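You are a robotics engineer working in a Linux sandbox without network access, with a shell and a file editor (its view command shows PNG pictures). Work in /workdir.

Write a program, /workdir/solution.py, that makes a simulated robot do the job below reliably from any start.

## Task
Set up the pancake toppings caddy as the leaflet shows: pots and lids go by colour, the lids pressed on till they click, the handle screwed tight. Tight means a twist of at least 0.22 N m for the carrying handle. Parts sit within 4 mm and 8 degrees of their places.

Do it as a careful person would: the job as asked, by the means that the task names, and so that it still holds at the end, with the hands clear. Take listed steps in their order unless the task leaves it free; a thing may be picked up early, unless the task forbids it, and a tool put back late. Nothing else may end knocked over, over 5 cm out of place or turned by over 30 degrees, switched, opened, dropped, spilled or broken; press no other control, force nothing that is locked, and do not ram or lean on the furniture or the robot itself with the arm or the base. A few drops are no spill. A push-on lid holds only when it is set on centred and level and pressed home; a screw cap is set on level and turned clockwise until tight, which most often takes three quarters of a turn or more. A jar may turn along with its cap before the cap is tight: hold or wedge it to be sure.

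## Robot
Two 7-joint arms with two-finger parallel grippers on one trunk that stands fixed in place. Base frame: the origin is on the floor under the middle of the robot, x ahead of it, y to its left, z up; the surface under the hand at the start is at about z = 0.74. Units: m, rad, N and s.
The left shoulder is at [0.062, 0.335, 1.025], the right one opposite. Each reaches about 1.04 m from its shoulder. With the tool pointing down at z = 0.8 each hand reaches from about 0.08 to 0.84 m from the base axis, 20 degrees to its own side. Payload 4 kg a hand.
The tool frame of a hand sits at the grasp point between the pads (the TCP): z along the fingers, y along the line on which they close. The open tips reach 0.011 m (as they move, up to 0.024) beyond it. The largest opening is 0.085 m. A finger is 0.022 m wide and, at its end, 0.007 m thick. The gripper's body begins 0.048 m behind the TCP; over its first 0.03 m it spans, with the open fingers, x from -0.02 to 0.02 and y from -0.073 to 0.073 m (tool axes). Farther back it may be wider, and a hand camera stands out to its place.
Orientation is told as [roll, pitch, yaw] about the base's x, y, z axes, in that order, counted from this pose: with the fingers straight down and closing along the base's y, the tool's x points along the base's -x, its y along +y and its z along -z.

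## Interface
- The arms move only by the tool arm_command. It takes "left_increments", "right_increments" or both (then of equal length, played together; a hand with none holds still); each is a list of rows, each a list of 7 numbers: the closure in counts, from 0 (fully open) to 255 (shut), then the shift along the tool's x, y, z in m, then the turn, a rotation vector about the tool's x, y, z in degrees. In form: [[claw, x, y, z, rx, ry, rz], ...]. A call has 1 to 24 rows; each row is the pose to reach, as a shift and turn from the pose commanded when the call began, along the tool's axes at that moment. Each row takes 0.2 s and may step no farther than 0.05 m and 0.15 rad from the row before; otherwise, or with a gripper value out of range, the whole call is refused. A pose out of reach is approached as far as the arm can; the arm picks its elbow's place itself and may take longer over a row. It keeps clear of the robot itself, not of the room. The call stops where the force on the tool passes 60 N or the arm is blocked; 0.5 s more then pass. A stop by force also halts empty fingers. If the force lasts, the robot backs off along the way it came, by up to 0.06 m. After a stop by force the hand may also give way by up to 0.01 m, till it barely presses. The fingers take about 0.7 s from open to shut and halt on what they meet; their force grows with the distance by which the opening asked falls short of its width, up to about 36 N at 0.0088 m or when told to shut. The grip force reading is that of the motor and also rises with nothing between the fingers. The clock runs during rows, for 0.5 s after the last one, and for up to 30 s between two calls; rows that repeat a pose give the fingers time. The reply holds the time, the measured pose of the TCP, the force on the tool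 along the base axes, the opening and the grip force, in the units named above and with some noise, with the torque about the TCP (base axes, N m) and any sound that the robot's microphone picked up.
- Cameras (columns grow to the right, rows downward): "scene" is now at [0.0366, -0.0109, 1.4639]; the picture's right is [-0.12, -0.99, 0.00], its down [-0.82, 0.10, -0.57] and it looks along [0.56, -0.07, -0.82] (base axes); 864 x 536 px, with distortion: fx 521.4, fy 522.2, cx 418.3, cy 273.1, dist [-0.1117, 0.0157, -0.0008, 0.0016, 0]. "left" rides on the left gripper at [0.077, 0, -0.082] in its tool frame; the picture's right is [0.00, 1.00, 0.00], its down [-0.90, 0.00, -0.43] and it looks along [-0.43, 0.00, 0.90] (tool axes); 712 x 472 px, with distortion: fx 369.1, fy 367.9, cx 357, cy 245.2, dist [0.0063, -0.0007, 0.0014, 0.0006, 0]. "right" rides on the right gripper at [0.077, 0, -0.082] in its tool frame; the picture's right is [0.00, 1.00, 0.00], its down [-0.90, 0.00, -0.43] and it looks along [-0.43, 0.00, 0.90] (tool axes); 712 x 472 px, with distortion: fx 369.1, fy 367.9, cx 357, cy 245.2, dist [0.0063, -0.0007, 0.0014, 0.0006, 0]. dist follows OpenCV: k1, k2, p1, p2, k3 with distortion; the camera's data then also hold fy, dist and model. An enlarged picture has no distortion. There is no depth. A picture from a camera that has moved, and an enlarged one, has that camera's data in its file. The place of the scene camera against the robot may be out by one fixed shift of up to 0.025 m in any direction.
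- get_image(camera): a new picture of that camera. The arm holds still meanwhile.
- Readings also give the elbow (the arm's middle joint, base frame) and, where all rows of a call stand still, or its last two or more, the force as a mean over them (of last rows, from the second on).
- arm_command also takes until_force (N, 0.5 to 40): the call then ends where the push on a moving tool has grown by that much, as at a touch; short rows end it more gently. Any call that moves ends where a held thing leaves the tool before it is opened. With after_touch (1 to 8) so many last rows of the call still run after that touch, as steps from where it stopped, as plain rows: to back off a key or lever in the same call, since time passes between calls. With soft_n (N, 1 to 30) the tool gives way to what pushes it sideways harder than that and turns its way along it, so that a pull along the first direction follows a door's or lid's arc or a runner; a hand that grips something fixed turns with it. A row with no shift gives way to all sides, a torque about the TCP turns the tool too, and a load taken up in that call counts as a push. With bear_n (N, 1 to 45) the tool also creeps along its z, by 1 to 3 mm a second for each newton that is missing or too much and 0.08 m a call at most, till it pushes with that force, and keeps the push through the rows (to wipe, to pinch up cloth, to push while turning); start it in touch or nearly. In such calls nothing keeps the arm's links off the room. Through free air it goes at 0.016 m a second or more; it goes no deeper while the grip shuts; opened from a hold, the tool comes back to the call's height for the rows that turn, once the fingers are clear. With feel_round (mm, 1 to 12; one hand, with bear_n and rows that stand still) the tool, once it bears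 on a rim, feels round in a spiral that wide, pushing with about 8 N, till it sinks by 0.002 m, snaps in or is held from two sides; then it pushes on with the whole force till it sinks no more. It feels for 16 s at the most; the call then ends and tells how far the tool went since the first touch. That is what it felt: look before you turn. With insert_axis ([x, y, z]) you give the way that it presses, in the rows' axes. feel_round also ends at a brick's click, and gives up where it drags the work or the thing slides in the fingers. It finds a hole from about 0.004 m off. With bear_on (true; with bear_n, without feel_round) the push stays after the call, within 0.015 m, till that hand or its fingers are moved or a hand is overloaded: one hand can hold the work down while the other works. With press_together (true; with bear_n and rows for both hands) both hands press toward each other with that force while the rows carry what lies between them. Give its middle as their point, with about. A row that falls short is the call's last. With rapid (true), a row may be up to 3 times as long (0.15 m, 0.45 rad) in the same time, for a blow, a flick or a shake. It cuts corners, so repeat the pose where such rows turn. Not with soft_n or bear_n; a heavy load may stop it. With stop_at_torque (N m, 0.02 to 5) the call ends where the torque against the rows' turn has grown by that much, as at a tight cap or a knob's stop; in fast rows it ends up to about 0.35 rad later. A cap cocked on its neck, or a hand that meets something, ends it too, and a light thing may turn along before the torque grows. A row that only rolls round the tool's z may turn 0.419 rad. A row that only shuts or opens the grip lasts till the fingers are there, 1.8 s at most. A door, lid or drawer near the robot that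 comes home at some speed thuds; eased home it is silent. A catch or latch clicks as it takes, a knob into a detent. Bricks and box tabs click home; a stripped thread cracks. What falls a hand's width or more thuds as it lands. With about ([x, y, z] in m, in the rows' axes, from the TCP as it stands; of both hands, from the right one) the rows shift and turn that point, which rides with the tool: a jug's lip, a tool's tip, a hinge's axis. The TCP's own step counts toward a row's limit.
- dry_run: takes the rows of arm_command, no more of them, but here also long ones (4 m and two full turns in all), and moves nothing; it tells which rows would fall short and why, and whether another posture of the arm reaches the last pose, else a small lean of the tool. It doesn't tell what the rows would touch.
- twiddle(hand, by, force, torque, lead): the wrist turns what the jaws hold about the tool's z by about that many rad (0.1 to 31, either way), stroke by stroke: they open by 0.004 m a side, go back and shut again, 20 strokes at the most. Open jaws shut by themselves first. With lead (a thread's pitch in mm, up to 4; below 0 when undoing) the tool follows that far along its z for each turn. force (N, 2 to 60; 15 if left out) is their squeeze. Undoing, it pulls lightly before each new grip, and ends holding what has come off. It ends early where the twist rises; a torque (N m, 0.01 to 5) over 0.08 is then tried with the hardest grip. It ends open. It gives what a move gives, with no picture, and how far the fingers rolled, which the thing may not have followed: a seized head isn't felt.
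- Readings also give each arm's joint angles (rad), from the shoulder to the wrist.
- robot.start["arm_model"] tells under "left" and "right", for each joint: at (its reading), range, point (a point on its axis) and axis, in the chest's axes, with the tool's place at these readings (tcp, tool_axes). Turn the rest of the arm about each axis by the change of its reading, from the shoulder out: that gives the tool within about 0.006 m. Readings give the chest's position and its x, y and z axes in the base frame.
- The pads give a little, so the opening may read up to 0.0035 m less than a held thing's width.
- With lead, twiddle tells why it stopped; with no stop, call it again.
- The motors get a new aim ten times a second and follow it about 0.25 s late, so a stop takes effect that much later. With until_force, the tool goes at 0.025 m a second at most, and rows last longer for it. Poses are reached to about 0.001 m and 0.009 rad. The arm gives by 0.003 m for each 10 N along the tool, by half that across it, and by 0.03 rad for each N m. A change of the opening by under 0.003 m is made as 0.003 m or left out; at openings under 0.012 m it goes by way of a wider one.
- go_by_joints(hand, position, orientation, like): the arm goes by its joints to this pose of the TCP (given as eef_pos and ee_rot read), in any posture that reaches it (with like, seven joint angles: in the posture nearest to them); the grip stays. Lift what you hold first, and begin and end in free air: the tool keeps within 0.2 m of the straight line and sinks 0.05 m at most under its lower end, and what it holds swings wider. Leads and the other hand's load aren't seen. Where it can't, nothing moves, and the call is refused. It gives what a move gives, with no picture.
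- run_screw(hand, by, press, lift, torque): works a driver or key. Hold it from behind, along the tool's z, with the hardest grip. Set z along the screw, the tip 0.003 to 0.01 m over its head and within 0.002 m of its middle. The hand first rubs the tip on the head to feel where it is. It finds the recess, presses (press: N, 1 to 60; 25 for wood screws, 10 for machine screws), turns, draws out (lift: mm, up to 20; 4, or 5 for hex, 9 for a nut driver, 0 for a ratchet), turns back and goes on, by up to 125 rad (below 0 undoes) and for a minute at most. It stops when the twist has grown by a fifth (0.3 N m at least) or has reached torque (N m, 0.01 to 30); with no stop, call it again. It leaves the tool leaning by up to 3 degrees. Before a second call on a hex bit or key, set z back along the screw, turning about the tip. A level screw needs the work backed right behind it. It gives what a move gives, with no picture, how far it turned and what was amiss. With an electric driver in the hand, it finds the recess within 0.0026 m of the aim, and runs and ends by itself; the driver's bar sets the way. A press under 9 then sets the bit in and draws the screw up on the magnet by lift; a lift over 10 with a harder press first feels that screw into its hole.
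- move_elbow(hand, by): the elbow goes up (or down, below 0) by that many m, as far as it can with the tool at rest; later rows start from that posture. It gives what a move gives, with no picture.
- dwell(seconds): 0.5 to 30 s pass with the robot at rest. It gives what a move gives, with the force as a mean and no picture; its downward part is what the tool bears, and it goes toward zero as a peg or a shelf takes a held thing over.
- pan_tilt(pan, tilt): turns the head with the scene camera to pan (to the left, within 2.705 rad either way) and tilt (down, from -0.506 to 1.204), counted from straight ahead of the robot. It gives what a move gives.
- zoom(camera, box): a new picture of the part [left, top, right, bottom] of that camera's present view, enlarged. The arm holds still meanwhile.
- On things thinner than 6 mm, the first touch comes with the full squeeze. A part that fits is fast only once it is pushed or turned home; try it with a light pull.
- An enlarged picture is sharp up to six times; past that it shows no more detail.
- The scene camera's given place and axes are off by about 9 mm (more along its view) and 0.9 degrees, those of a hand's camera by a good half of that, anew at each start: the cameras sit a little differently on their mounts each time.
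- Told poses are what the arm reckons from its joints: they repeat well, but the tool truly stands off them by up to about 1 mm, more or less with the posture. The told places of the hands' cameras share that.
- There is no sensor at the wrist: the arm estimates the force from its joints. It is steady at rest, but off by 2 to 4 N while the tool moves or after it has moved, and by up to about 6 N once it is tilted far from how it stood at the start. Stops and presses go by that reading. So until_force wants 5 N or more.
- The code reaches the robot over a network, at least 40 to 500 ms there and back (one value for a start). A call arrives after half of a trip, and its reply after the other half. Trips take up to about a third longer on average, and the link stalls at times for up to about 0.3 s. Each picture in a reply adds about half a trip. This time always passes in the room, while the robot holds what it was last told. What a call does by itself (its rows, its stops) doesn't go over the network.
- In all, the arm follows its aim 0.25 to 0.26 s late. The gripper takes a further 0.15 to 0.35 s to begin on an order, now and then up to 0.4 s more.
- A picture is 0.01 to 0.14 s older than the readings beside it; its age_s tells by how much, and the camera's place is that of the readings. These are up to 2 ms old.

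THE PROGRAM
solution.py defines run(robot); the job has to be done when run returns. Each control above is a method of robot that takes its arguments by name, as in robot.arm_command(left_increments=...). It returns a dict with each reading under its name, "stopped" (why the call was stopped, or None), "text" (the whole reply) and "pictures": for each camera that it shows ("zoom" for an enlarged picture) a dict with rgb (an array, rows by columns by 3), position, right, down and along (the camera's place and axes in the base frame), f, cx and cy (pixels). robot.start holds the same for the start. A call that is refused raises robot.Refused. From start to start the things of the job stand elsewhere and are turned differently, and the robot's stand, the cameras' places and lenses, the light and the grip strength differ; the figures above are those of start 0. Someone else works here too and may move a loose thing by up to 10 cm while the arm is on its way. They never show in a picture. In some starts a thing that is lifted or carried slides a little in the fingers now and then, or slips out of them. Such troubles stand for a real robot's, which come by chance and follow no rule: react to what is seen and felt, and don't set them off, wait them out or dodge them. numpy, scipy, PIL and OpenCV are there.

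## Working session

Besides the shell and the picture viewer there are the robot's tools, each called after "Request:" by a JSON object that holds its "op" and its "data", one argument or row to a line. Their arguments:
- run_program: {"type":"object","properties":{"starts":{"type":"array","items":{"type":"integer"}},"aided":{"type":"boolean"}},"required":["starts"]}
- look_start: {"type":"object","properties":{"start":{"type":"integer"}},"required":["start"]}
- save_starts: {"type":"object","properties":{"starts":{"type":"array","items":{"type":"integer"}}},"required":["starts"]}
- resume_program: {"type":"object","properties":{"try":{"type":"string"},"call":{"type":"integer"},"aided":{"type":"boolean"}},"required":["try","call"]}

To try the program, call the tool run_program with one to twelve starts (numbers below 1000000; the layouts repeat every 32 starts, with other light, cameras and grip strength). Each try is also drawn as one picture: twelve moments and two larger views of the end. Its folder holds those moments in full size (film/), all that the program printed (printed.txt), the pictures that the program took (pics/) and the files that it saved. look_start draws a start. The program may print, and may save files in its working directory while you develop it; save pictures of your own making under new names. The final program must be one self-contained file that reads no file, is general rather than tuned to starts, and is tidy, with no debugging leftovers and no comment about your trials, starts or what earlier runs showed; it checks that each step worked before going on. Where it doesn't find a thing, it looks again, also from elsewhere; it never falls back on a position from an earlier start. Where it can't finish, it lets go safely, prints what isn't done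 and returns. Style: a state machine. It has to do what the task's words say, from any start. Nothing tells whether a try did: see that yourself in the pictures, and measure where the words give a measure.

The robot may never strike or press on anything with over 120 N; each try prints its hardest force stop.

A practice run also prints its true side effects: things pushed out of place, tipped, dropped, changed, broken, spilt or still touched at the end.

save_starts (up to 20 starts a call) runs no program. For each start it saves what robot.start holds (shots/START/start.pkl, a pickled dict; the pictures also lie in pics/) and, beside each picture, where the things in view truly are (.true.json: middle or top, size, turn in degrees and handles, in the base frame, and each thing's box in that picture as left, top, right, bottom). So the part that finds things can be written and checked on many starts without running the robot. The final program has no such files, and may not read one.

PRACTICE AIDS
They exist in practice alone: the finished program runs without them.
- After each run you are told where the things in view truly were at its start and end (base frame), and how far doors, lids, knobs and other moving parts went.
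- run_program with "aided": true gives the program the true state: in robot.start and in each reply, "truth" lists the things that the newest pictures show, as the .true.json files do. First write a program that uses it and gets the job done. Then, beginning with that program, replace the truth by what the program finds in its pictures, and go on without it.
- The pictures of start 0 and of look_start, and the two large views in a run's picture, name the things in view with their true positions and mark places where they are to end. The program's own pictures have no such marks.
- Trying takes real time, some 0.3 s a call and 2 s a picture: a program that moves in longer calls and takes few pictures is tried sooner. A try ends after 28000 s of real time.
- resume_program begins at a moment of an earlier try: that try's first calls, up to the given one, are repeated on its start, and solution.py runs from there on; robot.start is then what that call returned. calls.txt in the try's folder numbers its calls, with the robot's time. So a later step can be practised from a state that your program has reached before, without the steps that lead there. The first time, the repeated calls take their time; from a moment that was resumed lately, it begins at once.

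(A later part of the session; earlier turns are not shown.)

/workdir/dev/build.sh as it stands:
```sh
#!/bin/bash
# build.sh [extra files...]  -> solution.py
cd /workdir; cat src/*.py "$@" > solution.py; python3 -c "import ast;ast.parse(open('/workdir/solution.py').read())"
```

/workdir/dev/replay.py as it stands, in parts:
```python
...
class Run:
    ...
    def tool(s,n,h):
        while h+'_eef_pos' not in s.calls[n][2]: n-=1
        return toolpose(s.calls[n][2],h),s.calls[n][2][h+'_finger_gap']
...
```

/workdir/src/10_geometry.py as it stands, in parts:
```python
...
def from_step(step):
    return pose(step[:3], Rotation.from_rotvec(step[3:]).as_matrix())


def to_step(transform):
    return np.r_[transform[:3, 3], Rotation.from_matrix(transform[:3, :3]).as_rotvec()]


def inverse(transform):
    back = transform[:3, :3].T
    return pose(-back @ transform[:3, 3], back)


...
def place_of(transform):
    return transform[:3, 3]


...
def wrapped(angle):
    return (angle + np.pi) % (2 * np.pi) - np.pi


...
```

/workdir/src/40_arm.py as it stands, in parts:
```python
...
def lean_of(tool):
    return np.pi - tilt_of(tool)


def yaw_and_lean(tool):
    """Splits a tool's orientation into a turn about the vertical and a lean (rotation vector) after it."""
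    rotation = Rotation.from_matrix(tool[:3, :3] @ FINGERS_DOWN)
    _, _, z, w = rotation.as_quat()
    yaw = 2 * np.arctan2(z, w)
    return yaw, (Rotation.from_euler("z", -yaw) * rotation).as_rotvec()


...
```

```bash
cd /workdir && dev/build.sh dev/debug.py && cat dev/show.sh dev/drop.py
```

```text
#!/bin/bash
# show.sh run from to [grep -v pattern]
awk -F'|' -v a=$2 -v b=$3 '$1+0>=a && $1+0<=b' /workdir/runs/$1/log.txt | grep -vE "${4:-CHOOSE|GRASP|INSERT|STOP touch|cpu}" | sed -E 's/^([0-9]+)\|[0-9]+ +/\1 /; s/fit conf/c/' | cut -c1-150
exec(open('/workdir/dev/replay.py').read())
TN={"deck": "caddy deck", "ice pack": "ice pack", "spoon": "topping spoon", "red pot": "cranberry pot","green pot": "chives pot", "yellow pot": "apple sauce pot", "blue pot": "sour cream pot",'handle':'carrying handle', **{c + " lid": c + " pot lid" for c in CORNERS}}
for name in sys.argv[1:]:
    R=Run(name)
    for m in re.finditer(r'(\d+)\|\d+ +arm_command STOP stopped in row (\d+) \((\w+) hand\): the held thing left',R.log):
        n,h=int(m[1]),m[3]; part=re.findall(r'GRASP (.*) \n',R.log[:m.start()])[-1]
        print(name,part,n,'row',m[2],'of',len(R.calls[n][1][h+'_increments']),R.calls[n][2]['text'].partition('heard:')[2][:50].strip())
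        for k in range(n-2,n+6):
            r=R.calls[k][2]; t,g=R.tool(k,h)
            ts=sorted([x for x in r.get('truth',[]) if x['name']==TN[part]],key=lambda x:length(np.array(x['centre'])-place_of(R.tool(n,h)[0])))[:1]
            print('  ',k,R.calls[k][0],r.get('clock'),place_of(t),g,[(x['centre'],x['yaw'],x.get('tilt')) for x in ts])
```

Request:
{"op": "run_program", "data": {
  "starts": [0,2,4,11,15,1,6,10],
  "aided": true
}}

```text
start 0: the program ran to its end; ended at 886 s after 542 calls; force stops 0; side effects: none; picture: runs/016_start0/film.png
truly, at the start (base frame, m): marble cooler middle [0.544, -0.046, 0.783], turned 0.0 degrees; ice pack middle [0.734, 0.028, 0.748], turned -2.0 degrees; ice pack middle [0.741, -0.14, 0.748], turned -2.0 degrees; sour cream pot middle [0.73, -0.348, 0.766], turned -145.0 degrees; apple sauce pot middle [0.524, -0.201, 0.766], turned -114.0 degrees; chives pot middle [0.625, -0.26, 0.766], turned -74.0 degrees; cranberry pot middle [0.631, -0.348, 0.766], turned 116.0 degrees; caddy deck middle [0.466, 0.157, 0.754], turned 178.0 degrees; topping spoon middle [0.739, 0.376, 0.809], turned -94.0 degrees; topping spoon middle [0.736, 0.326, 0.809], turned -94.0 degrees; topping spoon middle [0.733, 0.276, 0.809], turned -94.0 degrees; topping spoon middle [0.73, 0.226, 0.809], turned -94.0 degrees; blue pot lid middle [0.723, -0.444, 0.752], turned -70.0 degrees; yellow pot lid middle [0.339, -0.32, 0.752], turned 121.0 degrees; green pot lid middle [0.552, -0.468, 0.752], turned 172.0 degrees; red pot lid middle [0.505, -0.291, 0.752], turned 77.0 degrees
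truly, at the end (base frame, m): marble cooler middle [0.543, -0.046, 0.783], turned 0.0 degrees; sour cream pot middle [0.593, -0.085, 0.797], turned -171.0 degrees; apple sauce pot middle [0.494, -0.085, 0.797], turned -104.0 degrees; chives pot middle [0.594, -0.008, 0.797], turned -54.0 degrees; cranberry pot middle [0.492, -0.007, 0.797], turned 82.0 degrees; caddy deck middle [0.543, -0.046, 0.799], turned 180.0 degrees; topping spoon middle [0.638, -0.086, 0.815], turned 180.0 degrees; topping spoon middle [0.638, -0.007, 0.815], turned -165.0 degrees; topping spoon middle [0.447, -0.085, 0.815], turned 180.0 degrees; topping spoon middle [0.448, -0.007, 0.815], turned -163.0 degrees; blue pot lid middle [0.593, -0.085, 0.828], turned -48.0 degrees; yellow pot lid middle [0.494, -0.085, 0.828], turned 171.0 degrees; green pot lid middle [0.594, -0.008, 0.828], turned -142.0 degrees; red pot lid middle [0.492, -0.007, 0.828], turned 75.0 degrees; carrying handle middle [0.543, -0.046, 0.846], turned 138.0 degrees; end cap middle [0.505, 0.445, 0.748], turned -90.0 degrees
yellow pot: it is no longer between the fingers
The caddy is set up.

start 2: the program ran to its end; ended at 1016 s after 561 calls; force stops 0; side effects: none; picture: runs/016_start2/film.png
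truly, at the start (base frame, m): marble cooler middle [0.524, 0.068, 0.783], turned -172.0 degrees; ice pack middle [0.708, -0.039, 0.748], turned -176.0 degrees; ice pack middle [0.785, -0.03, 0.748], turned 0.0 degrees; sour cream pot middle [0.751, -0.231, 0.766], turned -80.0 degrees; apple sauce pot middle [0.677, -0.17, 0.766], turned -83.0 degrees; chives pot middle [0.771, -0.158, 0.766], turned -94.0 degrees; cranberry pot middle [0.675, -0.248, 0.766], turned -103.0 degrees; caddy deck middle [0.456, 0.318, 0.754], turned 78.0 degrees; topping spoon middle [0.691, 0.481, 0.809], turned -90.0 degrees; topping spoon middle [0.69, 0.431, 0.809], turned -90.0 degrees; topping spoon middle [0.69, 0.381, 0.809], turned -90.0 degrees; topping spoon middle [0.69, 0.331, 0.809], turned -90.0 degrees; blue pot lid middle [0.86, -0.333, 0.752], turned -96.0 degrees; yellow pot lid middle [0.569, -0.199, 0.752], turned -101.0 degrees; green pot lid middle [0.594, -0.353, 0.752], turned 23.0 degrees; red pot lid middle [0.399, -0.096, 0.752], turned -33.0 degrees
truly, at the end (base frame, m): marble cooler middle [0.524, 0.068, 0.783], turned -172.0 degrees; ice pack middle [0.474, 0.061, 0.762], turned -172.0 degrees; ice pack middle [0.574, 0.075, 0.762], turned -171.0 degrees; sour cream pot middle [0.469, 0.099, 0.797], turned -92.0 degrees; apple sauce pot middle [0.568, 0.114, 0.797], turned -59.0 degrees; chives pot middle [0.48, 0.022, 0.797], turned -76.0 degrees; cranberry pot middle [0.579, 0.037, 0.797], turned -121.0 degrees; caddy deck middle [0.524, 0.068, 0.799], turned 8.0 degrees; topping spoon middle [0.342, 0.441, 0.746], turned 179.0 degrees; topping spoon middle [0.425, 0.093, 0.815], turned 9.0 degrees; topping spoon middle [0.624, 0.043, 0.815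], turned 8.0 degrees; topping spoon middle [0.613, 0.121, 0.815], turned 8.0 degrees; blue pot lid middle [0.469, 0.099, 0.828], turned -63.0 degrees; yellow pot lid middle [0.568, 0.114, 0.828], turned -80.0 degrees; green pot lid middle [0.48, 0.022, 0.828], turned 57.0 degrees; red pot lid middle [0.579, 0.037, 0.828], turned -13.0 degrees
blue lid: right arm: stopped in row 17 (right hand): the held thing left the tool; the commanded pose is now the measured one
spoon: it slipped out of the fingers
spoon: no grip gets it to its place
spoon: no grip gets it to its place
spoon: no grip gets it to its place
spoon: no grip gets it to its place
spoon: no grip gets it to its place
spoon: no grip gets it to its place
Not done: spoon

start 4: the program ran to its end; ended at 690 s after 367 calls; force stops 0; side effects: none; picture: runs/016_start4/film.png
truly, at the start (base frame, m): marble cooler middle [0.384, -0.169, 0.783], turned 49.0 degrees; ice pack middle [0.69, -0.061, 0.748], turned 86.0 degrees; ice pack middle [0.696, -0.195, 0.748], turned 67.0 degrees; sour cream pot middle [0.774, -0.392, 0.766], turned -93.0 degrees; apple sauce pot middle [0.605, -0.306, 0.766], turned 68.0 degrees; chives pot middle [0.689, -0.366, 0.766], turned -77.0 degrees; cranberry pot middle [0.61, -0.398, 0.766], turned -91.0 degrees; caddy deck middle [0.479, 0.152, 0.754], turned 38.0 degrees; topping spoon middle [0.729, 0.304, 0.809], turned -92.0 degrees; topping spoon middle [0.727, 0.254, 0.809], turned -92.0 degrees; topping spoon middle [0.726, 0.204, 0.809], turned -92.0 degrees; topping spoon middle [0.724, 0.154, 0.809], turned -92.0 degrees; blue pot lid middle [0.798, -0.53, 0.752], turned 98.0 degrees; yellow pot lid middle [0.522, -0.464, 0.752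], turned 86.0 degrees; green pot lid middle [0.533, -0.568, 0.752], turned -13.0 degrees; red pot lid middle [0.413, -0.402, 0.752], turned -149.0 degrees
truly, at the end (base frame, m): marble cooler middle [0.365, -0.255, 0.783], turned 59.0 degrees; ice pack middle [0.39, -0.212, 0.762], turned 59.0 degrees; sour cream pot middle [0.306, -0.277, 0.797], turned 54.0 degrees; apple sauce pot middle [0.357, 0.077, 0.766], turned 141.0 degrees; chives pot middle [0.372, -0.317, 0.797], turned -20.0 degrees; cranberry pot middle [0.424, -0.233, 0.797], turned -56.0 degrees; caddy deck middle [0.364, -0.255, 0.799], turned 59.0 degrees; topping spoon middle [0.729, 0.304, 0.809], turned -92.0 degrees; topping spoon middle [0.727, 0.254, 0.809], turned -92.0 degrees; topping spoon middle [0.726, 0.204, 0.809], turned -92.0 degrees; topping spoon middle [0.724, 0.154, 0.809], turned -92.0 degrees; blue pot lid middle [0.798, -0.53, 0.752], turned 98.0 degrees; yellow pot lid middle [0.357, 0.077, 0.797], turned 159.0 degrees; green pot lid middle [0.533, -0.568, 0.752], turned -13.0 degrees; red pot lid middle [0.424, -0.233, 0.828], turned -99.0 degrees; carrying handle middle [0.365, -0.255, 0.846], turned 151.0 degrees
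yellow lid: it did not click
yellow lid: it did not click
yellow lid: right arm: the arm fell short
yellow lid: the deck is not where it was
yellow lid: right arm: the arm fell short
yellow lid: the deck is not where it was
yellow lid: right arm: the arm fell short
Not done: green lid, yellow lid, blue lid, spoon, spoon, spoon, spoon

start 11: the program ran to its end; ended at 852 s after 484 calls; force stops 0; side effects: none; picture: runs/016_start11/film.png
truly, at the start (base frame, m): marble cooler middle [0.501, -0.019, 0.783], turned -162.0 degrees; ice pack middle [0.715, 0.072, 0.748], turned -12.0 degrees; ice pack middle [0.735, -0.08, 0.748], turned 0.0 degrees; sour cream pot middle [0.777, -0.301, 0.766], turned -118.0 degrees; apple sauce pot middle [0.592, -0.203, 0.766], turned 134.0 degrees; chives pot middle [0.721, -0.199, 0.766], turned -99.0 degrees; cranberry pot middle [0.599, -0.297, 0.766], turned -36.0 degrees; caddy deck middle [0.415, 0.259, 0.754], turned 97.0 degrees; topping spoon middle [0.666, 0.419, 0.809], turned -77.0 degrees; topping spoon middle [0.677, 0.37, 0.809], turned -77.0 degrees; topping spoon middle [0.689, 0.321, 0.809], turned -77.0 degrees; topping spoon middle [0.7, 0.273, 0.809], turned -77.0 degrees; blue pot lid middle [0.771, -0.402, 0.752], turned 135.0 degrees; yellow pot lid middle [0.395, -0.28, 0.752], turned -143.0 degrees; green pot lid middle [0.456, -0.455, 0.752], turned -110.0 degrees; red pot lid middle [0.491, -0.212, 0.752], turned 114.0 degrees
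truly, at the end (base frame, m): marble cooler middle [0.501, -0.019, 0.783], turned -162.0 degrees; ice pack middle [0.455, -0.034, 0.762], turned 18.0 degrees; ice pack middle [0.55, -0.003, 0.762], turned 18.0 degrees; sour cream pot middle [0.441, 0.002, 0.797], turned -126.0 degrees; apple sauce pot middle [0.536, 0.034, 0.797], turned 159.0 degrees; chives pot middle [0.466, -0.072, 0.797], turned -68.0 degrees; cranberry pot middle [0.561, -0.04, 0.797], turned -60.0 degrees; caddy deck middle [0.501, -0.019, 0.799], turned 19.0 degrees; topping spoon middle [0.578, 0.048, 0.815], turned 19.0 degrees; topping spoon middle [0.604, -0.025, 0.815], turned 19.0 degrees; topping spoon middle [0.399, -0.012, 0.815], turned 19.0 degrees; topping spoon middle [0.424, -0.086, 0.815], turned 19.0 degrees; blue pot lid middle [0.441, 0.002, 0.828], turned 171.0 degrees; yellow pot lid middle [0.536, 0.034, 0.828], turned -113.0 degrees; green pot lid middle [0.466, -0.072, 0.828], turned -59.0 degrees; red pot lid middle [0.561, -0.04, 0.828], turned 129.0 degrees
The caddy is set up.

start 15: the program ran to its end; ended at 925 s after 524 calls; force stops 0; side effects: none; picture: runs/016_start15/film.png
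truly, at the start (base frame, m): marble cooler middle [0.571, -0.047, 0.783], turned 90.0 degrees; ice pack middle [0.549, 0.181, 0.748], turned 82.0 degrees; ice pack middle [0.725, 0.04, 0.748], turned 9.0 degrees; sour cream pot middle [0.785, -0.305, 0.766], turned -80.0 degrees; apple sauce pot middle [0.607, -0.215, 0.766], turned -82.0 degrees; chives pot middle [0.717, -0.199, 0.766], turned -58.0 degrees; cranberry pot middle [0.663, -0.321, 0.766], turned -148.0 degrees; caddy deck middle [0.493, 0.338, 0.754], turned 10.0 degrees; topping spoon middle [0.702, 0.442, 0.809], turned -91.0 degrees; topping spoon middle [0.702, 0.392, 0.809], turned -91.0 degrees; topping spoon middle [0.701, 0.342, 0.809], turned -91.0 degrees; topping spoon middle [0.701, 0.292, 0.809], turned -91.0 degrees; blue pot lid middle [0.761, -0.438, 0.752], turned 165.0 degrees; yellow pot lid middle [0.465, -0.339, 0.752], turned -160.0 degrees; green pot lid middle [0.581, -0.42, 0.752], turned -93.0 degrees; red pot lid middle [0.5, -0.245, 0.752], turned -101.0 degrees
truly, at the end (base frame, m): marble cooler middle [0.571, -0.047, 0.783], turned 90.0 degrees; ice pack middle [0.572, 0.004, 0.762], turned 89.0 degrees; ice pack middle [0.572, -0.097, 0.762], turned 90.0 degrees; sour cream pot middle [0.609, 0.003, 0.797], turned -35.0 degrees; apple sauce pot middle [0.611, -0.098, 0.797], turned -30.0 degrees; chives pot middle [0.531, 0.002, 0.797], turned 10.0 degrees; cranberry pot middle [0.532, -0.098, 0.797], turned -106.0 degrees; caddy deck middle [0.571, -0.048, 0.799], turned -90.0 degrees; topping spoon middle [0.702, 0.441, 0.809], turned -91.0 degrees; topping spoon middle [0.702, 0.391, 0.809], turned -91.0 degrees; topping spoon middle [0.609, 0.08, 0.801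], turned -90.0 degrees; topping spoon middle [0.532, 0.047, 0.815], turned -90.0 degrees; blue pot lid middle [0.609, 0.003, 0.828], turned -160.0 degrees; yellow pot lid middle [0.611, -0.098, 0.828], turned -156.0 degrees; green pot lid middle [0.531, 0.002, 0.828], turned -88.0 degrees; red pot lid middle [0.532, -0.098, 0.828], turned -77.0 degrees
spoon: left arm: the arm fell short
spoon: left arm: the arm fell short
spoon: left arm: the arm fell short
spoon: left arm: the arm fell short
spoon: left arm: the arm fell short
spoon: left arm: the arm fell short
spoon: left arm: the arm fell short
Not done: spoon, spoon, spoon

start 1: the program ran to its end; ended at 958 s after 540 calls; force stops 0; side effects: none; picture: runs/016_start1/film.png
truly, at the start (base frame, m): marble cooler middle [0.49, 0.01, 0.783], turned 69.0 degrees; ice pack middle [0.735, 0.08, 0.748], turned 0.0 degrees; ice pack middle [0.687, -0.074, 0.748], turned 170.0 degrees; sour cream pot middle [0.769, -0.29, 0.766], turned -69.0 degrees; apple sauce pot middle [0.549, -0.192, 0.766], turned -146.0 degrees; chives pot middle [0.698, -0.203, 0.766], turned -78.0 degrees; cranberry pot middle [0.647, -0.308, 0.766], turned -57.0 degrees; caddy deck middle [0.489, 0.353, 0.754], turned -174.0 degrees; topping spoon middle [0.73, 0.443, 0.809], turned -81.0 degrees; topping spoon middle [0.737, 0.394, 0.809], turned -81.0 degrees; topping spoon middle [0.745, 0.344, 0.809], turned -81.0 degrees; topping spoon middle [0.752, 0.295, 0.809], turned -81.0 degrees; blue pot lid middle [0.774, -0.427, 0.752], turned -23.0 degrees; yellow pot lid middle [0.468, -0.341, 0.752], turned 170.0 degrees; green pot lid middle [0.496, -0.468, 0.752], turned -141.0 degrees; red pot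 lid middle [0.453, -0.198, 0.752], turned -100.0 degrees
truly, at the end (base frame, m): marble cooler middle [0.49, 0.01, 0.783], turned 69.0 degrees; ice pack middle [0.508, 0.056, 0.762], turned 69.0 degrees; sour cream pot middle [0.436, -0.023, 0.797], turned -34.0 degrees; apple sauce pot middle [0.471, 0.071, 0.797], turned -92.0 degrees; chives pot middle [0.509, -0.052, 0.797], turned -14.0 degrees; cranberry pot middle [0.545, 0.041, 0.797], turned -16.0 degrees; caddy deck middle [0.49, 0.009, 0.799], turned 69.0 degrees; topping spoon middle [0.42, -0.066, 0.815], turned 69.0 degrees; topping spoon middle [0.492, -0.093, 0.815], turned 69.0 degrees; topping spoon middle [0.561, 0.084, 0.815], turned 69.0 degrees; topping spoon middle [0.488, 0.112, 0.815], turned 69.0 degrees; blue pot lid middle [0.436, -0.023, 0.828], turned 26.0 degrees; yellow pot lid middle [0.471, 0.071, 0.828], turned -131.0 degrees; green pot lid middle [0.509, -0.052, 0.828], turned -67.0 degrees; red pot lid middle [0.545, 0.041, 0.828], turned -75.0 degrees; carrying handle middle [0.49, 0.01, 0.846], turned -127.0 degrees
green pot: it is no longer between the fingers
The caddy is set up.

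start 6: the program ran to its end; ended at 907 s after 512 calls; force stops 0; side effects: none; picture: runs/016_start6/film.png
truly, at the start (base frame, m): marble cooler middle [0.552, -0.034, 0.783], turned 9.0 degrees; ice pack middle [0.725, 0.096, 0.748], turned 0.0 degrees; ice pack middle [0.735, -0.08, 0.748], turned 0.0 degrees; sour cream pot middle [0.743, -0.289, 0.766], turned 86.0 degrees; apple sauce pot middle [0.635, -0.22, 0.766], turned -92.0 degrees; chives pot middle [0.724, -0.202, 0.766], turned -80.0 degrees; cranberry pot middle [0.627, -0.293, 0.766], turned -89.0 degrees; caddy deck middle [0.487, 0.25, 0.754], turned 108.0 degrees; topping spoon middle [0.731, 0.428, 0.809], turned -90.0 degrees; topping spoon middle [0.732, 0.378, 0.809], turned -90.0 degrees; topping spoon middle [0.732, 0.328, 0.809], turned -90.0 degrees; topping spoon middle [0.732, 0.278, 0.809], turned -90.0 degrees; blue pot lid middle [0.766, -0.464, 0.752], turned 91.0 degrees; yellow pot lid middle [0.439, -0.291, 0.752], turned -17.0 degrees; green pot lid middle [0.552, -0.435, 0.752], turned -59.0 degrees; red pot lid middle [0.552, -0.196, 0.752], turned -115.0 degrees
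truly, at the end (base frame, m): marble cooler middle [0.552, -0.034, 0.783], turned 9.0 degrees; sour cream pot middle [0.497, -0.004, 0.797], turned 66.0 degrees; apple sauce pot middle [0.596, 0.012, 0.797], turned -58.0 degrees; chives pot middle [0.508, -0.081, 0.797], turned -67.0 degrees; cranberry pot middle [0.607, -0.065, 0.797], turned -115.0 degrees; caddy deck middle [0.553, -0.035, 0.799], turned 9.0 degrees; topping spoon middle [0.453, -0.011, 0.815], turned 9.0 degrees; topping spoon middle [0.465, -0.088, 0.815], turned 9.0 degrees; topping spoon middle [0.64, 0.019, 0.815], turned 8.0 degrees; topping spoon middle [0.652, -0.059, 0.815], turned 9.0 degrees; blue pot lid middle [0.497, -0.004, 0.828], turned 136.0 degrees; yellow pot lid middle [0.596, 0.012, 0.828], turned 12.0 degrees; green pot lid middle [0.508, -0.081, 0.828], turned -29.0 degrees; red pot lid middle [0.607, -0.065, 0.828], turned -106.0 degrees; carrying handle middle [0.552, -0.034, 0.846], turned 159.0 degrees; end cap middle [0.505, 0.495, 0.748], turned -90.0 degrees
yellow pot: it is no longer between the fingers
The caddy is set up.

start 10: the program ran to its end; ended at 1155 s after 575 calls; force stops 0; side effects: none; picture: runs/016_start10/film.png
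truly, at the start (base frame, m): marble cooler middle [0.537, 0.06, 0.783], turned 175.0 degrees; ice pack middle [0.718, 0.183, 0.748], turned 13.0 degrees; ice pack middle [0.744, 0.019, 0.748], turned 3.0 degrees; sour cream pot middle [0.746, -0.262, 0.766], turned 82.0 degrees; apple sauce pot middle [0.556, -0.118, 0.766], turned -99.0 degrees; chives pot middle [0.686, -0.097, 0.766], turned 110.0 degrees; cranberry pot middle [0.685, -0.182, 0.766], turned 162.0 degrees; caddy deck middle [0.425, 0.379, 0.754], turned 69.0 degrees; topping spoon middle [0.694, 0.531, 0.809], turned -79.0 degrees; topping spoon middle [0.704, 0.482, 0.809], turned -79.0 degrees; topping spoon middle [0.714, 0.433, 0.809], turned -79.0 degrees; topping spoon middle [0.723, 0.384, 0.809], turned -79.0 degrees; blue pot lid middle [0.793, -0.371, 0.752], turned 122.0 degrees; yellow pot lid middle [0.355, -0.152, 0.752], turned -127.0 degrees; green pot lid middle [0.562, -0.275, 0.752], turned 76.0 degrees; red pot lid middle [0.449, -0.138, 0.752], turned 165.0 degrees
truly, at the end (base frame, m): marble cooler middle [0.537, 0.06, 0.783], turned 175.0 degrees; ice pack middle [0.488, 0.066, 0.762], turned -5.0 degrees; sour cream pot middle [0.508, 0.191, 0.766], turned 48.0 degrees; apple sauce pot middle [0.591, 0.095, 0.797], turned -69.0 degrees; chives pot middle [0.485, 0.026, 0.797], turned 124.0 degrees; cranberry pot middle [0.585, 0.018, 0.797], turned 113.0 degrees; caddy deck middle [0.538, 0.06, 0.799], turned -5.0 degrees; topping spoon middle [0.694, 0.531, 0.809], turned -79.0 degrees; topping spoon middle [0.704, 0.482, 0.809], turned -79.0 degrees; topping spoon middle [0.714, 0.433, 0.809], turned -79.0 degrees; topping spoon middle [0.723, 0.384, 0.809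], turned -79.0 degrees; blue pot lid middle [0.508, 0.191, 0.797], turned 167.0 degrees; yellow pot lid middle [0.591, 0.095, 0.828], turned -79.0 degrees; green pot lid middle [0.485, 0.026, 0.828], turned 110.0 degrees; red pot lid middle [0.585, 0.018, 0.828], turned 180.0 degrees; carrying handle middle [0.537, 0.06, 0.846], turned 0.0 degrees
blue lid: it did not click
blue lid: it did not click
blue lid: right arm: the arm fell short
blue lid: right arm: stopped in row 9 (right hand): the held thing left the tool; the commanded pose is now the measured one
blue lid: the blue lid is nowhere to be seen
blue lid: the blue lid is nowhere to be seen
blue lid: the blue lid is nowhere to be seen
Not done: blue lid, spoon, spoon, spoon, spoon
```

```bash
cd /workdir && grep -n "yellow pot" runs/016_start4/log.txt | head -20; echo; grep -n "blue pot" runs/016_start10/log.txt | head -20; echo; grep -n "TROUBLE" runs/016_start*/log.txt | cut -c1-160
```

```text
15:4|12   cand yellow pot None 0.71/24@(615.7 -323.2)T(10.7 -17.2 0.0) 0.08/24@(652.9 -340.5)
18:27|76   calib True [77.43 -5.91 -90.97 -354.97 -349.40 1537.22] ice packT(-0.8 -0.2 -0.3)-0.0d ice packT(-0.6 -0.5 -0.1)0.4d red potT(-0.8 -0.2 0.1) green potT(-0.7 0.5 0.0) yellow potT(-0.7 0.3 0.2) blue potT(-0.0 0.5 -0.1) red lidT(-0.1 0.7 -0.0) green lidT(-0.7 0.0 -0.1) yellow lidT(-0.3 0.6 -0.0)
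49:36|84   fit conf yellow pot 0.67/24 (-1.7 1.1 0.0)0.3d T(-2.4 1.4 0.2)
50:36|84   cand yellow pot None 0.71/24@(602.6 -304.6)T(-2.4 1.4 0.0) 0.12/24@(637.6 -327.8)
51:37|84   cand yellow pot 0.04 0.70/90@(604.3 -306.7)T(-0.7 -0.7 0.0) 0.05/87@(642.6 -325.0)
132:185|424 APPROACH yellow pot right cost 0.2 w52 yaw 180 lean 0 final True from (604.3 -306.7 766.0) to (387.1 -105.4 771.0)
133:187|429   fit conf yellow pot 0.97/79 (-0.1 0.8 0.0)4.4d T(-0.8 0.1 0.0)
134:187|429 GRASP yellow pot 
135:190|433   fit conf yellow pot 0.76/115 (-0.4 0.0 0.0)6.0d T(-1.2 0.1 0.0)
136:190|433   fit conf yellow pot 0.85/194 (0.2 0.0 0.0)1.6d T(-1.0 0.2 0.0)
137:193|438 CARRY yellow pot held (-0.5 0.0 0.3)0.0d gap 51.1
143:198|446 INSERT yellow pot 
146:201|451 RELEASE yellow pot at (0.1 -0.1 0.8)0.2d F[ 1.5 -0.5  0. ]
147:203|454 CHOOSE yellow pot 

16:4|9   cand blue pot None 0.54/24@(747.3 -277.1)T(1.3 -15.1 0.0) 0.00/24@(701.0 -150.0) 0.00/20@(545.0 600.0)
18:27|74   calib True [72.83 -1.12 -78.81 -350.81 -349.11 1548.12] red potT(0.3 0.6 0.1) green potT(0.2 1.3 -0.0) yellow potT(0.1 0.1 0.1) blue potT(0.7 -0.2 0.4) red lidT(0.6 0.4 0.2) green lidT(-0.0 -0.1 -0.0) yellow lidT(0.0 0.8 -0.1) blue lidT(0.8 -0.1 -0.1)
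52:37|81   fit conf blue pot 0.50/24 (2.9 -1.4 0.0)15.4d T(3.6 -1.5 0.4)
53:37|81   cand blue pot None 0.54/24@(750.7 -263.6)T(4.7 -1.6 0.0) 0.00/24@(707.0 -141.0) 0.00/16@(554.0 609.0)
54:38|81   cand blue pot 0.04 0.76/79@(746.5 -263.0)T(0.5 -1.0 0.0)
187:280|590 APPROACH blue pot right cost 0.6 w52 yaw -167 lean 0 final True from (746.5 -263.0 766.0) to (491.3 103.4 771.0)
188:282|596   fit conf blue pot 1.00/85 (-0.1 0.5 0.0)0.5d T(0.4 -0.5 0.0)
189:282|596 GRASP blue pot 
190:289|604   fit conf blue pot 0.73/127 (-0.5 0.2 -0.0)2.0d T(-0.2 -0.3 -0.0)
191:289|604   fit conf blue pot 0.84/213 (0.3 -0.1 -0.0)1.0d T(0.1 -0.4 -0.0)
192:292|608 CARRY blue pot held (-0.7 0.0 0.7)0.0d gap 52.1
195:296|617 INSERT blue pot 
198:299|622 RELEASE blue pot at (0.4 0.2 0.2)0.0d F[-1.6 -1.1  1.7]
199:301|625 CHOOSE blue pot 

runs/016_start0/log.txt:149:219|459 TROUBLE it is no longer between the fingers
runs/016_start1/log.txt:175:268|548 TROUBLE it is no longer between the fingers
runs/016_start10/log.txt:262:426|808 TROUBLE it did not click
runs/016_start10/log.txt:273:448|835 TROUBLE it did not click
runs/016_start10/log.txt:276:450|841 TROUBLE right arm: the arm fell short
runs/016_start10/log.txt:280:452|846 TROUBLE right arm: stopped in row 9 (right hand): the held thing left the tool; the commanded pose is now the measured one
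runs/016_start10/log.txt:296:494|949 TROUBLE the blue lid is nowhere to be seen
runs/016_start10/log.txt:312:534|1050 TROUBLE the blue lid is nowhere to be seen
runs/016_start10/log.txt:328:574|1152 TROUBLE the blue lid is nowhere to be seen
runs/016_start15/log.txt:267:435|782 TROUBLE left arm: the arm fell short
runs/016_start15/log.txt:270:437|785 TROUBLE left arm: the arm fell short
runs/016_start15/log.txt:286:461|822 TROUBLE left arm: the arm fell short
runs/016_start15/log.txt:289:463|826 TROUBLE left arm: the arm fell short
runs/016_start15/log.txt:305:490|866 TROUBLE left arm: the arm fell short
runs/016_start15/log.txt:308:492|870 TROUBLE left arm: the arm fell short
runs/016_start15/log.txt:324:519|910 TROUBLE left arm: the arm fell short
runs/016_start2/log.txt:251:405|773 TROUBLE right arm: stopped in row 17 (right hand): the held thing left the tool; the commanded pose is now the measured one
runs/016_start2/log.txt:326:535|972 TROUBLE it slipped out of the fingers
runs/016_start2/log.txt:335:539|978 TROUBLE no grip gets it to its place
runs/016_start2/log.txt:345:542|978 TROUBLE no grip gets it to its place
runs/016_start2/log.txt:353:544|978 TROUBLE no grip gets it to its place
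runs/016_start2/log.txt:361:546|978 TROUBLE no grip gets it to its place
runs/016_start2/log.txt:374:555|1007 TROUBLE no grip gets it to its place
runs/016_start2/log.txt:383:561|1014 TROUBLE no grip gets it to its place
runs/016_start4/log.txt:217:324|620 TROUBLE it did not click
runs/016_start4/log.txt:230:347|645 TROUBLE it did not click
runs/016_start4/log.txt:233:349|652 TROUBLE right arm: the arm fell short
runs/016_start4/log.txt:240:353|658 TROUBLE the deck is not where it was
runs/016_start4/log.txt:243:355|665 TROUBLE right arm: the arm fell short
runs/016_start4/log.txt:249:359|670 TROUBLE the deck is not where it was
runs/016_start4/log.txt:252:361|677 TROUBLE right arm: the arm fell short
runs/016_start6/log.txt:150:221|484 TROUBLE it is no longer between the fingers
```

View /workdir/runs/016_start4/film.png

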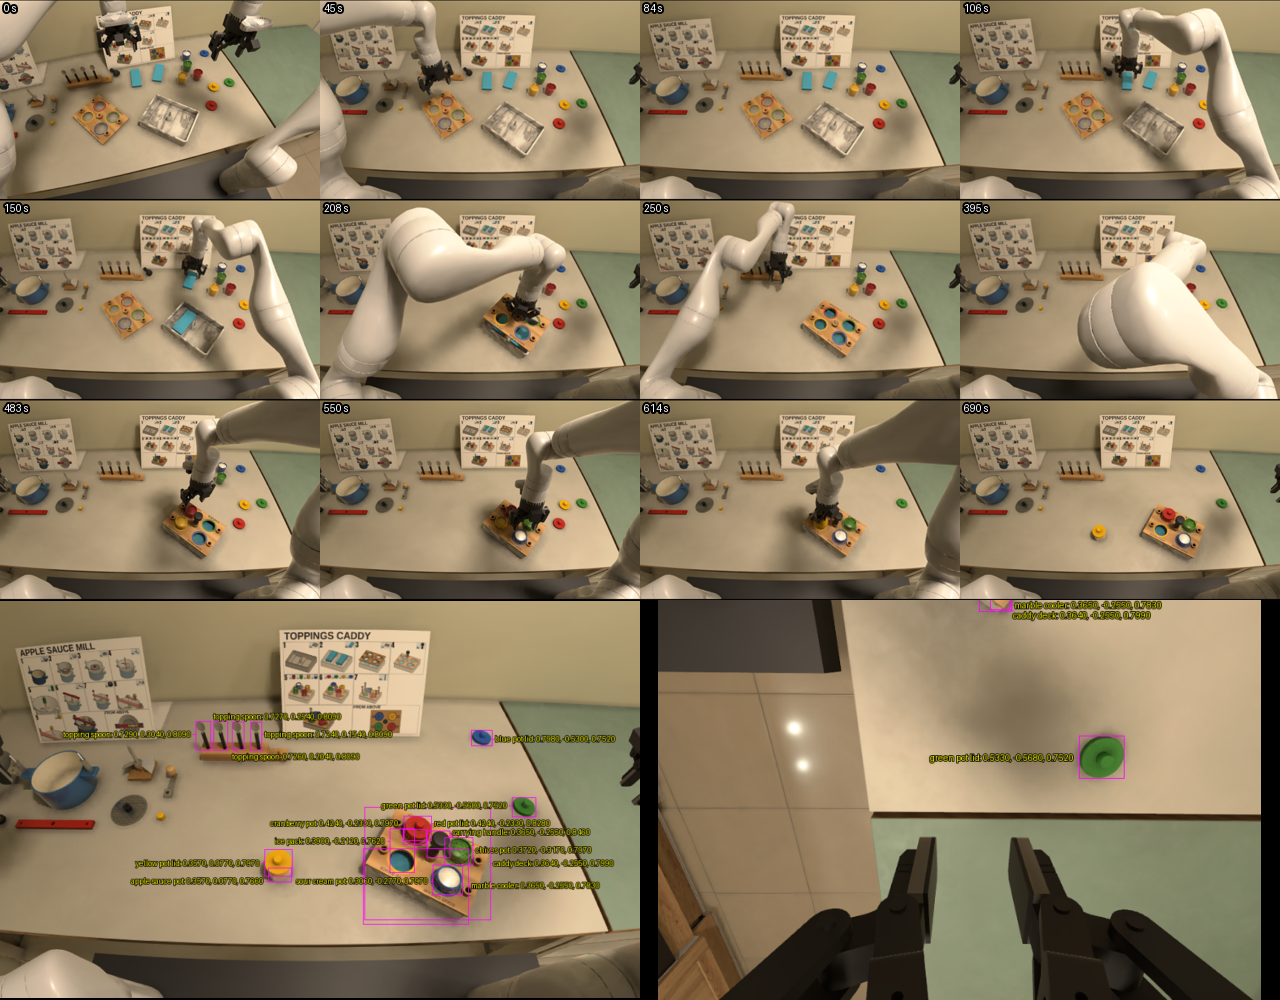

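```bash
cd /workdir && dev/show.sh 016_start4 300 353 'CHOOSE|cpu'; echo ------; dev/show.sh 016_start10 405 452 'CHOOSE|cpu'
```

```text
302 c yellow lid 1.00/73 (0.6 0.2 0.0)0.2d T(-0.0 0.6 0.0)
302 c yellow lid 0.97/154 (-0.1 -0.0 0.0)2.1d T(-0.1 0.5 0.0)
305 CARRY yellow lid held (0.4 0.0 0.4)0.0d gap 19.9
308 hold T(-0.9 0.3 0.3)
308 c deck 0.90/263 (0.2 0.0 -0.0)0.0d T(-0.2 0.4 -0.5)-0.2d
313 INSERT yellow lid 
314 arm_command STOP touch  
315 arm_command   snap 
316 lean sank 1.3 h 0.2
316 PRESS yellow lid at (0.3 0.4 0.2)0.2d F[ 1.5 -1.6  2.1]
324 lean sank 3.4 h -2.7
324 TROUBLE it did not click
324 RECOVER yellow lid 
325 CARRY yellow lid held (0.0 0.0 0.0)0.0d gap 19.9
327 SLID (-1.1 0.0 -2.9)1.6d
327 hold T(-1.1 -0.5 0.7)
327 c deck 0.91/260 (-0.1 -0.3 -0.0)0.0d T(-0.3 0.1 -0.5)-0.3d
329 hold T(-0.7 0.2 0.5)
329 c deck 0.93/253 (0.1 0.0 -0.0)0.0d T(-0.2 0.1 -0.5)-0.3d
332 INSERT yellow lid 
333 arm_command STOP touch  
335 lean sank 0.4 h 0.5
335 PRESS yellow lid at (0.7 0.2 0.5)0.2d F[ 0.7 -0.5  0.2]
347 lean sank 7.4 h -2.7
347 TROUBLE it did not click
347 RECOVER yellow lid 
348 CARRY yellow lid held (0.0 0.0 0.0)0.0d gap 19.9
349 TROUBLE right arm: the arm fell short
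349 RECOVER yellow lid 
350 CARRY yellow lid held (0.0 0.0 0.0)0.0d gap 19.9
352 SLID (4.2 0.0 1.0)10.4d
352 hold T(2.8 1.6 2.0)
352 c deck 0.00/252 (0.0 0.0 0.0)0.0d T(17.8 79.1 -0.5)-8.3d
353 fit meas deck 0.01/286 (3.1 -0.5 0.0)0.2d T(20.9 78.6 -0.5)-8.5d
353 TROUBLE the deck is not where it was
353 RECOVER yellow lid 
------
407 hold T(-0.1 0.1 -0.1)
407 c deck 1.00/204 (-0.3 -0.1 -0.0)0.2d T(-0.4 -0.0 -0.5)-0.0d
412 INSERT blue lid 
413 arm_command STOP touch snap
415 lean sank 0.1 h 0.4
415 PRESS blue lid at (-0.2 0.2 0.4)0.5d F[-0.3  0.4 -1.3]
426 lean sank 2.8 h -1.7
426 TROUBLE it did not click
426 RECOVER blue lid 
427 CARRY blue lid held (0.0 0.0 -0.0)0.0d gap 19.6
429 SLID (-0.6 0.0 -1.5)0.5d
429 hold T(0.3 0.3 -0.5)
429 c deck 0.98/210 (0.1 0.1 -0.0)0.0d T(-0.3 0.0 -0.5)-0.0d
430 INSERT blue lid 
431 arm_command STOP touch  
433 lean sank 0.1 h -0.2
433 PRESS blue lid at (-0.7 0.1 -0.2)0.2d F[-0.3 -0.7  0.3]
448 lean sank 6.4 h -1.7
448 TROUBLE it did not click
448 RECOVER blue lid 
449 CARRY blue lid held (0.0 0.0 -0.0)0.0d gap 19.6
450 TROUBLE right arm: the arm fell short
450 RECOVER blue lid 
451 CARRY blue lid held (0.0 0.0 -0.0)0.0d gap 19.6
452 arm_command STOP stopped in row 9 (right hand): the held thing left the tool; the commanded pose is now the measured one  
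452 TROUBLE right arm: stopped in row 9 (right hand): the held thing left the tool; the commanded pose is now the measured one
452 RECOVER blue lid 
```

```bash
cd /workdir && dev/show.sh 016_start15 415 440 'CHOOSE|cpu'; echo ------; dev/show.sh 016_start2 395 425 'CHOOSE|cpu'; echo; dev/show.sh 016_start2 520 540 'CHOOSE|cpu'; echo -----; dev/show.sh 016_start0 212 222 'CHOOSE|cpu';  dev/show.sh 016_start1 262 270 'CHOOSE|cpu'; dev/show.sh 016_start6 215 222 'CHOOSE|cpu'
```

```text
416 INSERT spoon 
417 arm_command STOP touch  
419 lean sank 0.0 h -0.1
419 RELEASE spoon at (0.2 0.7 -0.1)0.5d F[ 0.9 -0.4  2.2]
422 APPROACH spoon left cost 0.8 w11 yaw 89 lean 0 final True from (701.3 342.7 809.3) to (610.0 47.6 754.0)
424 c spoon rack 0.83/330 (-0.1 -0.2 0.0)0.0d 
424 GRASP spoon 
431 c spoon rack 0.87/247 (-0.1 0.0 0.0)0.1d 
431 c spoon rack 0.85/574 (0.0 -0.0 0.0)0.0d 
434 CARRY spoon held (-0.0 0.0 -0.3)0.0d gap 10.8
435 TROUBLE left arm: the arm fell short
435 RECOVER spoon 
436 CARRY spoon held (0.0 0.0 0.0)0.0d gap 10.8
437 TROUBLE left arm: the arm fell short
437 RECOVER spoon 
438 CARRY spoon held (0.0 0.0 0.0)0.0d gap 10.8
440 hold T(0.2 0.2 0.2)-0.1d
440 c spoon rack 0.70/190 (0.3 -0.0 0.0)0.1d 
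------
401 c blue lid 0.99/68 (0.2 0.6 0.0)1.5d T(0.5 0.2 0.0)
401 c blue lid 1.00/125 (0.0 -0.2 0.0)0.3d T(0.6 -0.0 0.0)
404 CARRY blue lid held (0.8 0.0 0.2)0.0d gap 19.6
405 arm_command STOP stopped in row 17 (right hand): the held thing left the tool; the commanded pose is now the measured one  
405 TROUBLE right arm: stopped in row 17 (right hand): the held thing left the tool; the commanded pose is now the measured one
405 RECOVER blue lid 
407 SURVEY blue lid 
410 c leaflet 0.93/178 (0.2 0.1 -0.0)0.1d 
410 c spoon rack 1.00/103 (-0.1 -0.1 -0.0)0.1d 
410 c deck 0.94/139 (0.4 -0.5 -0.0)0.1d T(0.5 0.1 -0.5)0.4d
410 cand blue lid None 0.62/24@(782.2 -52.3)T(-1.8 1.7 -0.0)
411 cand blue lid 0.04 0.99/91@(781.7 -54.7)T(-2.3 -0.7 -0.0)
412 APPROACH blue lid right cost 2.8 w19 yaw -156 lean 12 final True from (781.7 -54.7 752.0) to (469.3 99.4 816.0)
415 c blue lid 1.00/71 (1.9 1.5 -0.0)2.6d T(-0.4 0.8 -0.0)
415 GRASP blue lid 
422 c blue lid 1.00/73 (0.0 -0.0 0.0)1.7d T(-0.4 0.7 0.0)
422 c blue lid 1.00/143 (0.0 0.1 0.0)0.3d T(-0.4 0.8 0.0)
425 CARRY blue lid held (0.0 0.0 -0.7)0.0d gap 19.6

521 APPROACH spoon left cost 0.8 w11 yaw 89 lean 0 final True from (691.1 481.4 809.3) to (435.4 14.8 754.0)
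523 c spoon rack 0.81/232 (-0.2 -0.1 0.0)0.1d 
523 GRASP spoon 
530 c spoon rack 0.99/188 (-0.2 0.1 0.0)0.0d 
530 c spoon rack 0.88/418 (0.1 -0.0 0.0)0.0d 
533 CARRY spoon held (0.5 0.0 -0.3)0.0d gap 10.8
535 TROUBLE it slipped out of the fingers
535 RECOVER spoon 
535 SURVEY spoon 
537 c leaflet 0.94/178 (-0.3 -0.1 -0.0)0.1d 
537 c spoon rack 1.00/120 (0.3 -0.1 -0.0)0.2d 
537 c deck 0.95/138 (0.2 1.2 -0.0)0.4d T(0.2 -0.1 -0.5)0.5d
537 cand spoon None 0.70/23@(442.5 122.5)T(17.5 29.5 -14.0)8.1d 0.53/19@(510.5 51.0) 0.37/30@(941.9 259.5)
538 cand spoon 0.04 0.54/46@(409.7 126.3)T(-15.3 33.3 -14.0)-8.9d 0.55/38@(463.4 134.1) 0.50/46@(441.9 122.4)
539 TROUBLE no grip gets it to its place
539 RECOVER spoon 
539 SURVEY spoon 
540 c leaflet 0.94/178 (-0.2 -0.2 -0.0)0.1d 
540 c spoon rack 1.00/120 (-0.0 0.0 -0.0)0.0d 
540 c deck 0.95/138 (0.1 0.0 -0.0)0.1d T(0.3 -0.0 -0.5)0.4d
540 c spoon 0.56/25 (11.4 1.9 0.0)5.7d T(-3.9 35.2 -14.0)-14.6d
540 cand spoon None 0.65/23@(441.7 122.5)T(16.7 29.5 -14.0)9.3d 0.60/20@(510.2 50.9) 0.37/30@(946.7 259.0)
-----
212 c yellow pot 0.91/78 (-5.0 1.3 0.0)4.9d T(7.6 0.1 0.0)
212 GRASP yellow pot 
219 c yellow pot 0.00/116 (-2.6 3.6 0.0)0.3d T(82.0 0.7 0.0)
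219 TROUBLE it is no longer between the fingers
219 RECOVER yellow pot 
221 SURVEY yellow pot 
263 APPROACH green pot right cost 0.2 w52 yaw -173 lean 0 final True from (697.8 -203.3 766.0) to (508.9 -51.4 771.0)
265 c green pot 0.93/88 (-0.1 0.4 0.0)7.1d T(-0.3 0.0 0.0)
265 GRASP green pot 
268 c green pot 0.00/137 (0.0 0.0 0.0)0.0d T(33.7 -69.0 0.0)
268 TROUBLE it is no longer between the fingers
268 RECOVER green pot 
270 SURVEY green pot 
221 c yellow pot 0.00/125 (0.0 0.0 0.0)0.0d T(18.2 81.0 0.0)
221 TROUBLE it is no longer between the fingers
221 RECOVER yellow pot 
```

```bash
cd /workdir && cat dev/replay.py && cat > dev/short.py <<'EOF'
exec(open('/workdir/dev/replay.py').read())
for name,n,h in [('016_start15',435,'left'),('016_start15',437,'left'),('016_start4',349,'right'),('016_start10',450,'right')]:
    R=Run(name)
    c,k,r=R.calls[n]
    t0,_=R.tool(n-1,h); t1,_=R.tool(n,h)
    rows=np.array(k[h+'_increments'])
    print(name,n,len(rows),r['text'][:300].split('\n')[0])
    print('  from',place_of(t0),'to',place_of(t1),'q',r[h+'_joint angles'], 'q0',R.calls[n-1][2][h+'_joint angles'])
    for i in (0,len(rows)//4,len(rows)//2,3*len(rows)//4,len(rows)-1):
        p=t0@from_step(np.r_[rows[i,1:4],np.radians(rows[i,4:])]); print('   ',i,place_of(p),np.degrees(wrapped(yaw_and_lean(p)[0])).round(),np.degrees(lean_of(p)).round())
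    print('  miss',to_step(inverse(t1)@p))
EOF
python3 dev/short.py
```

```text
"""replay.py run_dir : exec helpers; load(run) -> calls list; view(run,n) -> View with the calibration of that run"""
exec(open('/workdir/dev/lib.py').read())
import re
class Run:
    def __init__(s,name):
        s.d='/workdir/runs/'+name; f=open(s.d+'/replies.pkl','rb'); s.start=pickle.load(f); s.calls=[None]
        while True:
            try: s.calls.append(pickle.load(f))
            except Exception: break
        s.log=open(s.d+'/log.txt').read(); m=re.findall(r'calib True \[([^\]]*)\]',s.log)[-3:]
        s.cams={}
        for i,k in enumerate(('left','right','scene')):
            p=dict(s.start['pictures'][k],rgb=cv2.imread(s.d+f'/pics/000_{k}.png')[...,::-1])
            s.cams[k]=Camera(p,told_frame(p) if i==2 else toolpose(s.start,k))
            if len(m)==3: s.cams[k].mount=from_step(np.array(m[i].split(),float)/1000)
        s.cams['zoom']=s.cams.get('scene')
        s.files=dict(zip(s.looks(),sorted((f for f in glob.glob(s.d+'/pics/*.png') if '/000_' not in f),key=lambda f:int(os.path.basename(f).split('_')[0]))))
    def reply(s,n):
        r=dict(s.calls[n][2]); r['pictures']={k:dict(p,rgb=cv2.imread(s.files[n])[...,::-1].copy()) for k,p in r['pictures'].items()}
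        return r
    def tool(s,n,h):
        while h+'_eef_pos' not in s.calls[n][2]: n-=1
        return toolpose(s.calls[n][2],h),s.calls[n][2][h+'_finger_gap']
    def view(s,n):
        r=s.reply(n); k,p=list(r['pictures'].items())[0]; scr=[]; t=told_frame(p)
        if k in('left','right'):
            t,g=s.tool(n,k); scr=hand_model(round(g*1000)).fingers.at(t)
        return View(p,s.cams[k],t,scr)
    def truth(s,n): return truth_of(s.calls[n][2].get('truth',[]))
    def looks(s,a=0,b=10**6): return [n for n in range(max(a,1),min(b,len(s.calls))) if s.calls[n][0] in('get_image','zoom')]
016_start15 435 19 clock: 781.8
  from [0.7012 0.3418 0.9015] to [0.6076 0.0803 0.9111] q [3.061, -1.216, 1.611, 1.11, 1.237, 1.691, 0.529] q0 [2.71, -1.246, 1.67, 0.895, 1.251, 1.7, 1.114]
    0 [0.7012 0.3418 0.9015] 89.0 0.0
    4 [0.6443 0.3017 0.8732] 90.0 0.0
    9 [0.6123 0.2132 0.8532] 90.0 0.0
    14 [0.6064 0.1186 0.9007] 90.0 0.0
    18 [0.61   0.0476 0.9072] 90.0 0.0
  miss [ 0.0327 -0.0025  0.0038 -0.002   0.002  -0.005 ]
016_start15 437 4 clock: 785.1
  from [0.6084 0.0825 0.9218] to [0.6084 0.0825 0.9216] q [3.061, -1.18, 1.651, 1.093, 1.19, 1.681, 0.545] q0 [3.061, -1.18, 1.651, 1.093, 1.19, 1.681, 0.545]
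    0 [0.6084 0.0825 0.9218] 90.0 0.0
    1 [0.6092 0.065  0.9218] 90.0 0.0
    2 [0.61   0.0476 0.9218] 90.0 0.0
    3 [0.61   0.0476 0.9072] 90.0 0.0
    3 [0.61   0.0476 0.9072] 90.0 0.0
  miss [ 0.035  -0.0014  0.0143 -0.002   0.002   0.003 ]
016_start4 349 16 clock: 652.1
  from [ 0.3867 -0.106   0.8731] to [0.5122 0.1619 0.8224] q [0.925, 1.063, 0.279, 0.841, -0.251, 1.251, 0.077] q0 [0.867, 0.442, 0.367, 1.943, -0.216, 0.796, 0.204]
    0 [ 0.3867 -0.106   0.8774] -146.0 0.0
    4 [ 0.4277 -0.0174  0.8773] -143.0 0.0
    8 [0.4584 0.049  0.8338] -140.0 0.0
    12 [0.4892 0.1154 0.8043] -137.0 0.0
    15 [0.5097 0.1597 0.7963] -135.0 0.0
  miss [-0.0036 -0.0003  0.0261  0.005  -0.012   0.0022]
016_start10 450 10 clock: 841.0
  from [0.4862 0.101  0.8741] to [0.5095 0.2388 0.8207] q [1.056, 1.058, 0.387, 0.911, -0.374, 1.002, 0.059] q0 [1.117, 0.756, 0.515, 1.415, -0.368, 0.862, -0.113]
    0 [0.4862 0.101  0.8785] -155.0 12.0
    2 [0.4928 0.146  0.8785] -149.0 12.0
    5 [0.5027 0.2135 0.8784] -138.0 12.0
    7 [0.506  0.236  0.8529] -135.0 12.0
    9 [0.506  0.236  0.7974] -135.0 12.0
  miss [-0.0096 -0.0005  0.0217 -0.002  -0.0176  0.0002]
```

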